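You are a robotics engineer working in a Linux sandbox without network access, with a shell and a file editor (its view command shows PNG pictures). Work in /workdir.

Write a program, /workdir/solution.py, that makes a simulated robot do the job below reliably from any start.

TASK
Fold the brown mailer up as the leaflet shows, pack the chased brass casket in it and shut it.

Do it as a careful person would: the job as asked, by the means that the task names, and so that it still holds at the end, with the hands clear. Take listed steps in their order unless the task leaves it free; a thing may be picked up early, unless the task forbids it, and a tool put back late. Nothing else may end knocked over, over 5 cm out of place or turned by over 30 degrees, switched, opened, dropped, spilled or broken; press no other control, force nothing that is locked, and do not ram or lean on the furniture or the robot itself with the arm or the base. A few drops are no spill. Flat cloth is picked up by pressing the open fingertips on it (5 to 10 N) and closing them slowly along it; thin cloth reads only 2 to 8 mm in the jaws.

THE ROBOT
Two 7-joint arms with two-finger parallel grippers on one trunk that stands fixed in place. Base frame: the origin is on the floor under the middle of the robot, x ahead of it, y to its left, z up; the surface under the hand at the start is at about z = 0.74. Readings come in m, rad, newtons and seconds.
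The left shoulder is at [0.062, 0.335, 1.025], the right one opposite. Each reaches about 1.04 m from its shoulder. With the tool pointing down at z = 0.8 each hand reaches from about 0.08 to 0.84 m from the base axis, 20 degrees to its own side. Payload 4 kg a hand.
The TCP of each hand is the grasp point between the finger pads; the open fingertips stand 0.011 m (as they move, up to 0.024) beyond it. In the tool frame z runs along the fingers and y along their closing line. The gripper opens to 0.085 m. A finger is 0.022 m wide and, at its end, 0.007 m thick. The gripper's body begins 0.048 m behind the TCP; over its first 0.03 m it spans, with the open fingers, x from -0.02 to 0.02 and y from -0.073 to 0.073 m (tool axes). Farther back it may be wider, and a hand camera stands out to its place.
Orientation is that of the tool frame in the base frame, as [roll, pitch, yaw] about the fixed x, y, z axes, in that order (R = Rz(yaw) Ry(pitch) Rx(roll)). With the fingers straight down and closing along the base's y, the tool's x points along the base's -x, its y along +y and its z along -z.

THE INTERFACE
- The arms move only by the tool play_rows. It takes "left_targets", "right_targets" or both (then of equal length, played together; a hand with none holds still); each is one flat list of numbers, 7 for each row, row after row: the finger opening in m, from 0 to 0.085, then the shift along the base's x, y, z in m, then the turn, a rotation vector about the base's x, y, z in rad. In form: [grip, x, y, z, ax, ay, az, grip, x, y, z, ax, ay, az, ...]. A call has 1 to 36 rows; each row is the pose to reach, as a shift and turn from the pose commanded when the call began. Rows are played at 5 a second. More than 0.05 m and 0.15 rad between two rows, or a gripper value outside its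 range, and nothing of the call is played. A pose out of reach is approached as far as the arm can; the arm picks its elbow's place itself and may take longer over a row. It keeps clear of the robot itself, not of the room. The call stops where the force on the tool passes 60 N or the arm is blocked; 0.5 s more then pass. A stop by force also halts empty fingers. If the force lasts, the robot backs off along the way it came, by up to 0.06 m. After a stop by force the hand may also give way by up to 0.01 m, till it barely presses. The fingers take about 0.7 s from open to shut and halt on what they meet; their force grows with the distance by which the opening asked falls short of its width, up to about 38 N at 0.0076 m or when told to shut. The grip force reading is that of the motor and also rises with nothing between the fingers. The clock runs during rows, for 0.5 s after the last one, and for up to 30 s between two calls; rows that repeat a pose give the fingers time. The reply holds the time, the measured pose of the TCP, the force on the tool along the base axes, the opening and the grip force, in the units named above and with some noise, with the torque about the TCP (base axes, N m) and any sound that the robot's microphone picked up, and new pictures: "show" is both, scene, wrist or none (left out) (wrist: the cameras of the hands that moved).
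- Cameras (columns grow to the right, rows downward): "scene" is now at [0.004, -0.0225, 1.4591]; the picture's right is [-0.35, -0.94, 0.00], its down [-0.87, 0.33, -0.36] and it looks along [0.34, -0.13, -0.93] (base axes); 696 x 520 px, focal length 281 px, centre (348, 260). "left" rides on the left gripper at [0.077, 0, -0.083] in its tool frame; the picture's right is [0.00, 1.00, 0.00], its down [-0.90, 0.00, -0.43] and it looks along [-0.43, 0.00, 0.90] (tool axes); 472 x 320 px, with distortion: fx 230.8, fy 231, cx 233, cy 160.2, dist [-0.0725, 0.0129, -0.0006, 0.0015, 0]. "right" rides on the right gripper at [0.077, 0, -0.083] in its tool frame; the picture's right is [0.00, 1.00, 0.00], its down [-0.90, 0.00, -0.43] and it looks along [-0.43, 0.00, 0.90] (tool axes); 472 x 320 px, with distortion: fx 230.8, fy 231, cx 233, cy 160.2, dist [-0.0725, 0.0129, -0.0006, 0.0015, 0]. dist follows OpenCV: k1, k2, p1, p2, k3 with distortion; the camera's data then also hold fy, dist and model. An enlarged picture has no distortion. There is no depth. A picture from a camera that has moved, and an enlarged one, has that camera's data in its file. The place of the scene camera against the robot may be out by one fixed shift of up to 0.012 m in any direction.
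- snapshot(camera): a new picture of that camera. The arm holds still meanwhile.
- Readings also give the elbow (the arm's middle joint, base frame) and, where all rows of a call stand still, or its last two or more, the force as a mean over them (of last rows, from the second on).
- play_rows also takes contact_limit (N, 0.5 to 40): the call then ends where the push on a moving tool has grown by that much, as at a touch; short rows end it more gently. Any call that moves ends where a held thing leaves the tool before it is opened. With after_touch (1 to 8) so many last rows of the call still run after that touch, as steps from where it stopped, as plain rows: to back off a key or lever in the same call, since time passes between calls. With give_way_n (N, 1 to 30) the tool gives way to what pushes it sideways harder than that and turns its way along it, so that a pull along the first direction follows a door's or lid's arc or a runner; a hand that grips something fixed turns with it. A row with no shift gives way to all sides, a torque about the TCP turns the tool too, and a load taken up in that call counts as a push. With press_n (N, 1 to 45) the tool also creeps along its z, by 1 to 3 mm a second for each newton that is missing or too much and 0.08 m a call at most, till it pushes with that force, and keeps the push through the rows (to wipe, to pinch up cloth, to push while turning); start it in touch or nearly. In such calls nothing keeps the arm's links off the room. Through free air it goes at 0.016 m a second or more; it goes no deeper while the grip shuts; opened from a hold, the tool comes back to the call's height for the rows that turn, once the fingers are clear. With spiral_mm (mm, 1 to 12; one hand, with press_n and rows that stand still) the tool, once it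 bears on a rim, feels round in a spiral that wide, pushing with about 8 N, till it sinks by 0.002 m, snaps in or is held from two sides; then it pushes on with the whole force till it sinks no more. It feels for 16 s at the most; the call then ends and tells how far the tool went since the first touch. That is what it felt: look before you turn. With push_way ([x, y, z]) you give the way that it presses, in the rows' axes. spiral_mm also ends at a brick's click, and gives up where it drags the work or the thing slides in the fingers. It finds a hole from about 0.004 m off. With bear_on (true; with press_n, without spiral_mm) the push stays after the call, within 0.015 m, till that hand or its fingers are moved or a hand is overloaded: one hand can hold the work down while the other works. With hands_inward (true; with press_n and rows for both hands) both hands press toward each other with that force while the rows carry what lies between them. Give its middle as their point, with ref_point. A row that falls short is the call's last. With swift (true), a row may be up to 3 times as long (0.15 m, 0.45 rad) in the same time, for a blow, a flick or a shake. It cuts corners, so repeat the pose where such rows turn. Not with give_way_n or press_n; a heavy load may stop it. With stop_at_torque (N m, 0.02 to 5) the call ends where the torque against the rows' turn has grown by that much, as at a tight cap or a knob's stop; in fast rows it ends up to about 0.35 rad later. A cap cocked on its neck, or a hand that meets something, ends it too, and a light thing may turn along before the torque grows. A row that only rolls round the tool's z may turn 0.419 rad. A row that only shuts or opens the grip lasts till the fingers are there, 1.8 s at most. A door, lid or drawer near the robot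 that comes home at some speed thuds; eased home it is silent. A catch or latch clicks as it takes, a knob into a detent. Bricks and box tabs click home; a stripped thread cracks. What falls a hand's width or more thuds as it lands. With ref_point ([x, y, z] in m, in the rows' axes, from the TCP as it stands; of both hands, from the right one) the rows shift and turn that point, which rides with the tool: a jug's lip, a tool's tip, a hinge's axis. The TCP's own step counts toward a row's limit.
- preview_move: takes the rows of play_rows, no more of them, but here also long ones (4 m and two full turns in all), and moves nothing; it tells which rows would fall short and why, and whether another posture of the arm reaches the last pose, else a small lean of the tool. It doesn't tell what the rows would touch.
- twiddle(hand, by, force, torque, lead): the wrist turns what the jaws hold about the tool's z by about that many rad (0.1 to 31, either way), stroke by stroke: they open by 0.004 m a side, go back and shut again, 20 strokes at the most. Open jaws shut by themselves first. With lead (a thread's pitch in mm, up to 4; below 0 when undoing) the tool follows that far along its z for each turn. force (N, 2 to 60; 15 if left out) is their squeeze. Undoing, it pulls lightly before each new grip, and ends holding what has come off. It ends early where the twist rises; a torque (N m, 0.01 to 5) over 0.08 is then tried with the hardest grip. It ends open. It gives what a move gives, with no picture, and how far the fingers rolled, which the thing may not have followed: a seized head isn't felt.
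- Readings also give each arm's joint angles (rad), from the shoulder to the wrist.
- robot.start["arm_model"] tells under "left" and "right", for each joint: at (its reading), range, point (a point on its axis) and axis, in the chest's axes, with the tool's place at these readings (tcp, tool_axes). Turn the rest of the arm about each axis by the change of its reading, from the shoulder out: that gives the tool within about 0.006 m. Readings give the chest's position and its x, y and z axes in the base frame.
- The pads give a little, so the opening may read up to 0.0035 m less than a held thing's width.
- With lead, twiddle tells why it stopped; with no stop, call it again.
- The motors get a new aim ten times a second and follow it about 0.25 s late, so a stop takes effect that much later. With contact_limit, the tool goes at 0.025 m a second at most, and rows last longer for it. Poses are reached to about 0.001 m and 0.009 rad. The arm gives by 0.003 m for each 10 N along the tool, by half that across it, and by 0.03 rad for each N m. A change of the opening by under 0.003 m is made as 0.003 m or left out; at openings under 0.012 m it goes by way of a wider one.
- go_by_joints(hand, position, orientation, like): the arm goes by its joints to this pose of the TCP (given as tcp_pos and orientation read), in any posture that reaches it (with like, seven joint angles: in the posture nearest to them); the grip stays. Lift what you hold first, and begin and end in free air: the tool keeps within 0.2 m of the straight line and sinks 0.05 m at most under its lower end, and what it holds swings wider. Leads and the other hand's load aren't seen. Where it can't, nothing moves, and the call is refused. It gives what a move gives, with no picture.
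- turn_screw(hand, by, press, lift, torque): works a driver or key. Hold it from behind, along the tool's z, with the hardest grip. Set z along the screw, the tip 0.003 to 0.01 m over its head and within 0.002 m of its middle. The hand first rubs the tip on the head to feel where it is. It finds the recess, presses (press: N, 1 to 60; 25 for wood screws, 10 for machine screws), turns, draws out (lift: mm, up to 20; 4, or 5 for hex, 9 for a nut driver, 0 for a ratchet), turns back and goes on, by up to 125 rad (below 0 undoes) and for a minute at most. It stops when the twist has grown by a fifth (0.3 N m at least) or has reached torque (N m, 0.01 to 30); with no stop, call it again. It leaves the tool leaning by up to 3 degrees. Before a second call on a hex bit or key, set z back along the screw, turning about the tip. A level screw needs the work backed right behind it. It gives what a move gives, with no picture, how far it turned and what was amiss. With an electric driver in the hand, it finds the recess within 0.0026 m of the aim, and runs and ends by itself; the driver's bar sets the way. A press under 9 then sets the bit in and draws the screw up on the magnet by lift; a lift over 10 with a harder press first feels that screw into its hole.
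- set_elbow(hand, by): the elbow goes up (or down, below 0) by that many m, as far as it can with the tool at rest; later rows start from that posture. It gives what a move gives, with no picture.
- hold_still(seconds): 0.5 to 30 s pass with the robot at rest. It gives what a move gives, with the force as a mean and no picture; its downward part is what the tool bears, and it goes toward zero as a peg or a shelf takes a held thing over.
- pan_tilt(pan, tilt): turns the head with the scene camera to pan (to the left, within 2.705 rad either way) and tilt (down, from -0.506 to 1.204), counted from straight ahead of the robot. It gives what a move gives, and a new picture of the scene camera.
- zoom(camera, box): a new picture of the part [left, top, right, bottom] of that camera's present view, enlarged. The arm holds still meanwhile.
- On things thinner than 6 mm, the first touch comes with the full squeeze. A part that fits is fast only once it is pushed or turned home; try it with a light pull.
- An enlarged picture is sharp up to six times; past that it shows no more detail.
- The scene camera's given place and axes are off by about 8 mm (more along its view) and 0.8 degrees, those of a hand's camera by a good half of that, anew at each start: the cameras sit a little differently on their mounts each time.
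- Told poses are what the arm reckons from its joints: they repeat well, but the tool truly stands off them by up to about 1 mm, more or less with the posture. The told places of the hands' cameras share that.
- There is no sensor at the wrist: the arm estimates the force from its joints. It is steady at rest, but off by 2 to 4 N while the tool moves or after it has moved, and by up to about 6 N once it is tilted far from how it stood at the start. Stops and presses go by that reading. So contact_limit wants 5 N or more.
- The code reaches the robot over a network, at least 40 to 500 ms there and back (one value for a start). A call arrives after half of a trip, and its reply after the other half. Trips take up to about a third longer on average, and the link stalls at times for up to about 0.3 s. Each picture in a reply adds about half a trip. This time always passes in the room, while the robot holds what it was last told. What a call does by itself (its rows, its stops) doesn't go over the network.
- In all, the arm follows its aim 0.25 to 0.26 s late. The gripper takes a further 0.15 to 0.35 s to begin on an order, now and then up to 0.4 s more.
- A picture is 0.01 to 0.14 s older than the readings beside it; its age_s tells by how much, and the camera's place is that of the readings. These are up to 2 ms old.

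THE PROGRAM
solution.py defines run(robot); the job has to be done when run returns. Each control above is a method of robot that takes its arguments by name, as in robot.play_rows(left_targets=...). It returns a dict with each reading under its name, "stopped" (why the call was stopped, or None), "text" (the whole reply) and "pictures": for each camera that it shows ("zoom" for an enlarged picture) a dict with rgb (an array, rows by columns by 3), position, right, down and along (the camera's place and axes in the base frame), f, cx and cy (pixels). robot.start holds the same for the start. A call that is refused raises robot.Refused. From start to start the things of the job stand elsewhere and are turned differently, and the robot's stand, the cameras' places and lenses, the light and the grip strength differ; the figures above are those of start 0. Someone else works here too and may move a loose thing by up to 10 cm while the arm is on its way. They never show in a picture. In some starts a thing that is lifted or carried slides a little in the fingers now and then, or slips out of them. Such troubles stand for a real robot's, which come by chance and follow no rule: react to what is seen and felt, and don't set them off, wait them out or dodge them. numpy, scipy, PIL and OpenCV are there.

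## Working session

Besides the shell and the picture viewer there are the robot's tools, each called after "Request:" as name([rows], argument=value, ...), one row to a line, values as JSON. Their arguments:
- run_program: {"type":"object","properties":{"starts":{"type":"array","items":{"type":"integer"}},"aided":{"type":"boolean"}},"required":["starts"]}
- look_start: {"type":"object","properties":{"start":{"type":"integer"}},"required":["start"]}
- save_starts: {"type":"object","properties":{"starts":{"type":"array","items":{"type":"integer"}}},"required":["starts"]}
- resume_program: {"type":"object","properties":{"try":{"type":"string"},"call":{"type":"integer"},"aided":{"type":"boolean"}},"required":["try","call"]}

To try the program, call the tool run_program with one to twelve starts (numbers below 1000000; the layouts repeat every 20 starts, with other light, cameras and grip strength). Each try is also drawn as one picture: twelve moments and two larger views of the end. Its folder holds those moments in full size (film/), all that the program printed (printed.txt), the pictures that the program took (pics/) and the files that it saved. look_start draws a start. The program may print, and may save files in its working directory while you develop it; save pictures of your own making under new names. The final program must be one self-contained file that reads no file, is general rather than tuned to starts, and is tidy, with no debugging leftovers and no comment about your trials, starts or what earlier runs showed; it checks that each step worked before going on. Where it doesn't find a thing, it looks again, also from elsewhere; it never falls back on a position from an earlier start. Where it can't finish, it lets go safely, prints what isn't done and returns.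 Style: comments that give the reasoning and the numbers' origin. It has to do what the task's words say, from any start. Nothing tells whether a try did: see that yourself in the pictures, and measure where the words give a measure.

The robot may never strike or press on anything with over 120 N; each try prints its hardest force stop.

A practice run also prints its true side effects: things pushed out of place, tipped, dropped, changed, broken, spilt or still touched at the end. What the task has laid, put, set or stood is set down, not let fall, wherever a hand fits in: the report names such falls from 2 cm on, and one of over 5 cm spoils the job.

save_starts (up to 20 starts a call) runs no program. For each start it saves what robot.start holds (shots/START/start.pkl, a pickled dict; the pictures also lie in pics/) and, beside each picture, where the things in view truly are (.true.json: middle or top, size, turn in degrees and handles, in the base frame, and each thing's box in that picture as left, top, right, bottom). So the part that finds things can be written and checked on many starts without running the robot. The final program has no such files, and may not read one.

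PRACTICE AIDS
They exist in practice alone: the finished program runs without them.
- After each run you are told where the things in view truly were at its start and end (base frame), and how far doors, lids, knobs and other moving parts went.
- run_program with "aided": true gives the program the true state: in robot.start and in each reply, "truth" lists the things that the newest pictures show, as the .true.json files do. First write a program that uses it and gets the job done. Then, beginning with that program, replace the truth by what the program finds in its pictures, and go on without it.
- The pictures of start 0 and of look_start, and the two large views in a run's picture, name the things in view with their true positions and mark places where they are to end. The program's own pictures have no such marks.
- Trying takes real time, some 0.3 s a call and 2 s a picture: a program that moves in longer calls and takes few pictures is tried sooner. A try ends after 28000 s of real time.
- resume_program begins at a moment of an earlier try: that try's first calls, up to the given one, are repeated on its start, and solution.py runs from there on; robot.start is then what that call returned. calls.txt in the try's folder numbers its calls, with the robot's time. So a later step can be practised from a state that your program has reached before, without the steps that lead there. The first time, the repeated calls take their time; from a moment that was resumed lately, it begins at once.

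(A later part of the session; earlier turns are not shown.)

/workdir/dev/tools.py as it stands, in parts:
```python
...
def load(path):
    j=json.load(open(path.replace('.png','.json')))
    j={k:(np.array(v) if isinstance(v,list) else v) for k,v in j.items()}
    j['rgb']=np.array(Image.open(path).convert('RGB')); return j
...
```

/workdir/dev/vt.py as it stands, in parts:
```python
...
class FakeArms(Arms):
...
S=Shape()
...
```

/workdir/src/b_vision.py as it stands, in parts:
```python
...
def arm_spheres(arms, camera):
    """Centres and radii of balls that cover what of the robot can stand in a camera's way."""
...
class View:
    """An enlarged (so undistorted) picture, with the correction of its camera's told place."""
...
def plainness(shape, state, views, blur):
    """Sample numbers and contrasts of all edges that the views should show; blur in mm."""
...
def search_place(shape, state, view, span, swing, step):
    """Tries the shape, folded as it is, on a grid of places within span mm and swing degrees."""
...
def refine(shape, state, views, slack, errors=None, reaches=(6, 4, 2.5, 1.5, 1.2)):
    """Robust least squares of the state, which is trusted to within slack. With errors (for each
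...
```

View /workdir/pics/m.png

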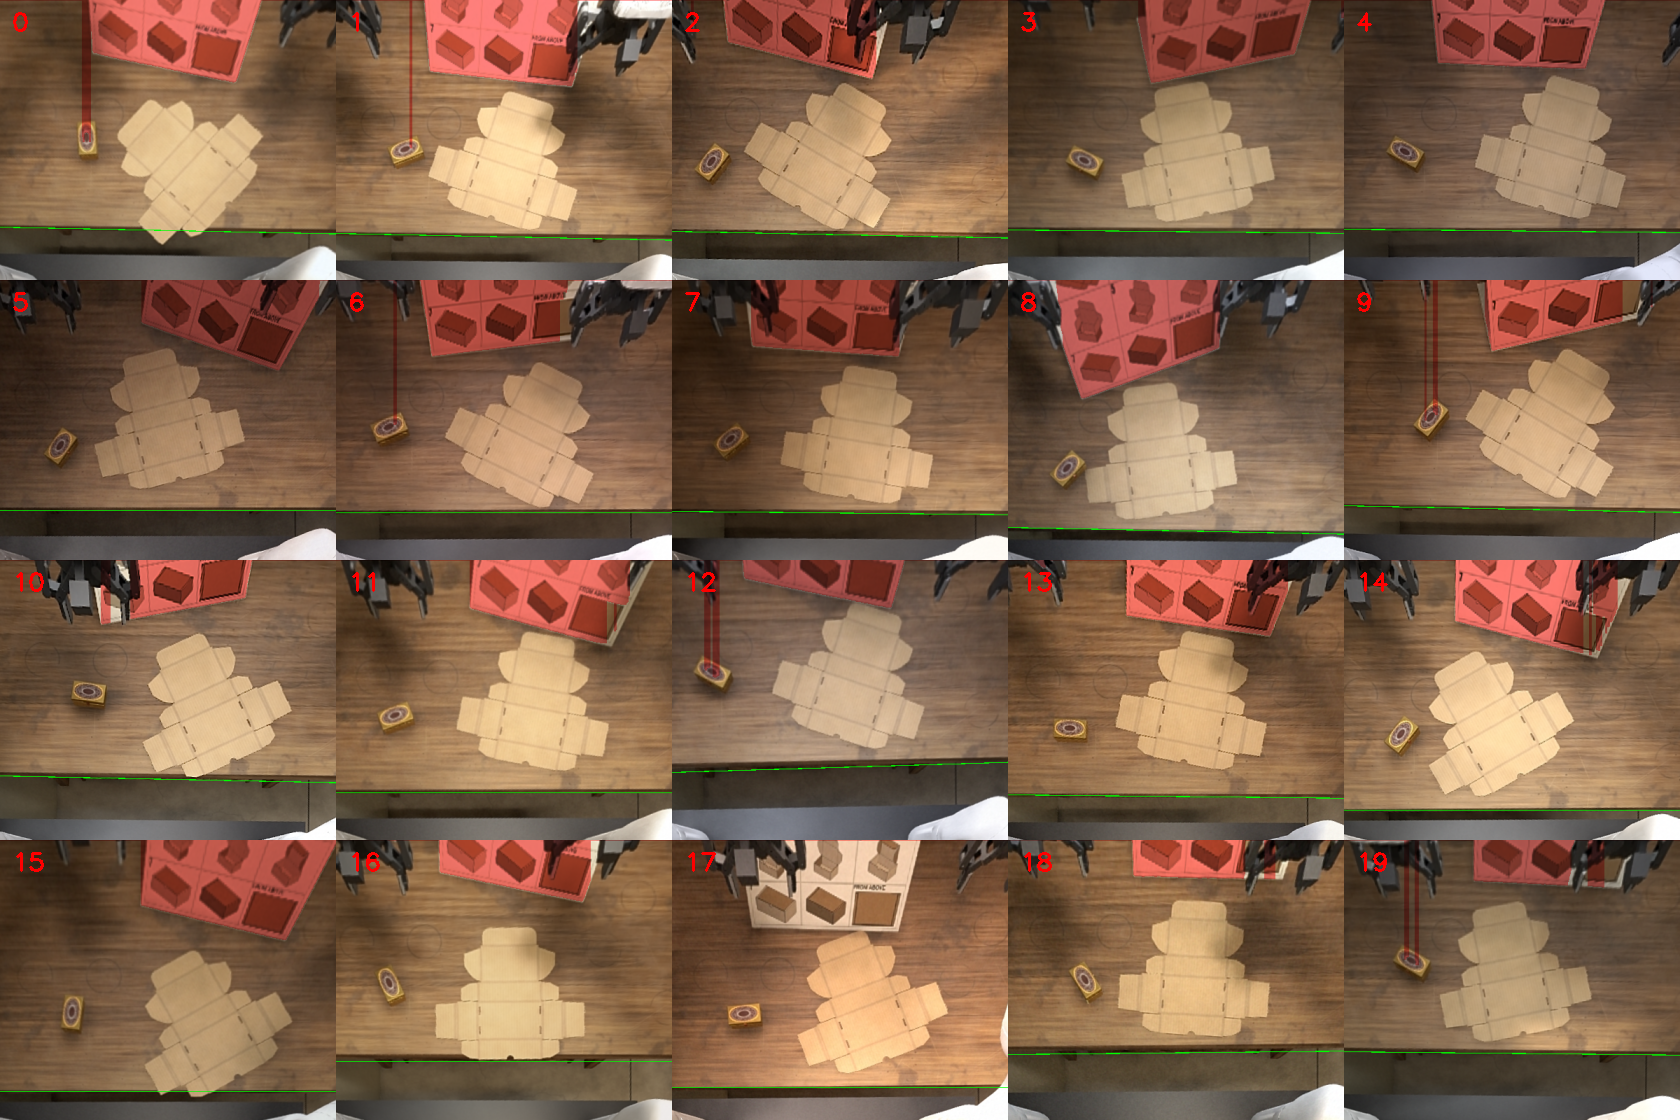

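```bash
cd /workdir && cat > dev/v6.py <<'E'
exec(open('/workdir/dev/vt.py').read())
import json
for n in range(20):
    d=pickle.load(open(f'/workdir/shots/{n}/start.pkl','rb'))
    v=View('scene',d['pictures']['scene'],arm_spheres(FakeArms(d),'scene'))
    J=json.load(open(f'/workdir/shots/{n}/pics/000_scene.true.json')); J=J if isinstance(J,list) else J.get('things',J); m=[x for x in J if x['name']=='brown mailer'][0]
    tp=np.array([m['centre'][0]*1000,m['centre'][1]*1000,m['yaw']])
    s0=np.zeros(len(S.names)+2); s0[:3]=(450,-50,-90); s0=search_place(S,s0,v,260,180,15)
    s1=refine(S,s0,[v],np.r_[20,20,5,np.zeros(len(s0)-3)],None,(12,8,6,4,3))
    print(n,s0[:3]-tp,s1[:3]-tp,plainness(S,s1,[v],2)[1].mean().round(2))
E
python3 dev/v6.py
```

```text
0 [ 0.  0. -3.] [ 0.98  1.4  -0.89] 0.73
1 [-23.   4.  -3.] [-18.53  -6.02  -0.42] 0.56
2 [-2.  3.  0.] [-4.25 -4.05 -0.47] 0.85
3 [-6.  4. -1.] [1.73 5.18 0.13] 0.74
4 [ 7. 29.  1.] [ 1.49 28.28  0.17] 0.75
5 [-1. 18.  1.] [ 1.89 16.13  0.39] 0.69
6 [  0. -16.   2.] [ -3.72 -10.4    0.75] 0.81
7 [-4. -1. -1.] [-5.24  0.31 -0.13] 0.74
8 [-6. -1. -3.] [-10.84   1.23  -0.57] 0.72
9 [  8. -17.   0.] [  9.23 -15.46  -0.72] 0.78
10 [-18. -11.   0.] [-11.15 -11.84  -0.49] 0.85
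11 [-10.   4.   1.] [-3.34  1.84  0.37] 0.75
12 [40. 20. -1.] [33.48 15.47  1.08] 0.7
13 [-14.   4.   1.] [-18.28  11.46  -0.84] 0.8
14 [-12.   4.   1.] [-6.69  8.03  0.74] 0.83
15 [-18.   4.   1.] [-11.44  -0.54   0.2 ] 0.78
16 [-8. -2. -1.] [-11.17  -0.29  -0.44] 0.76
17 [327. 132. -20.] [323.8  129.63 -22.02] 0.51
18 [11. -5. -1.] [20.07 -6.53  0.59] 0.76
19 [-1.  8. -2.] [ 4.14  1.89 -0.85] 0.73
```

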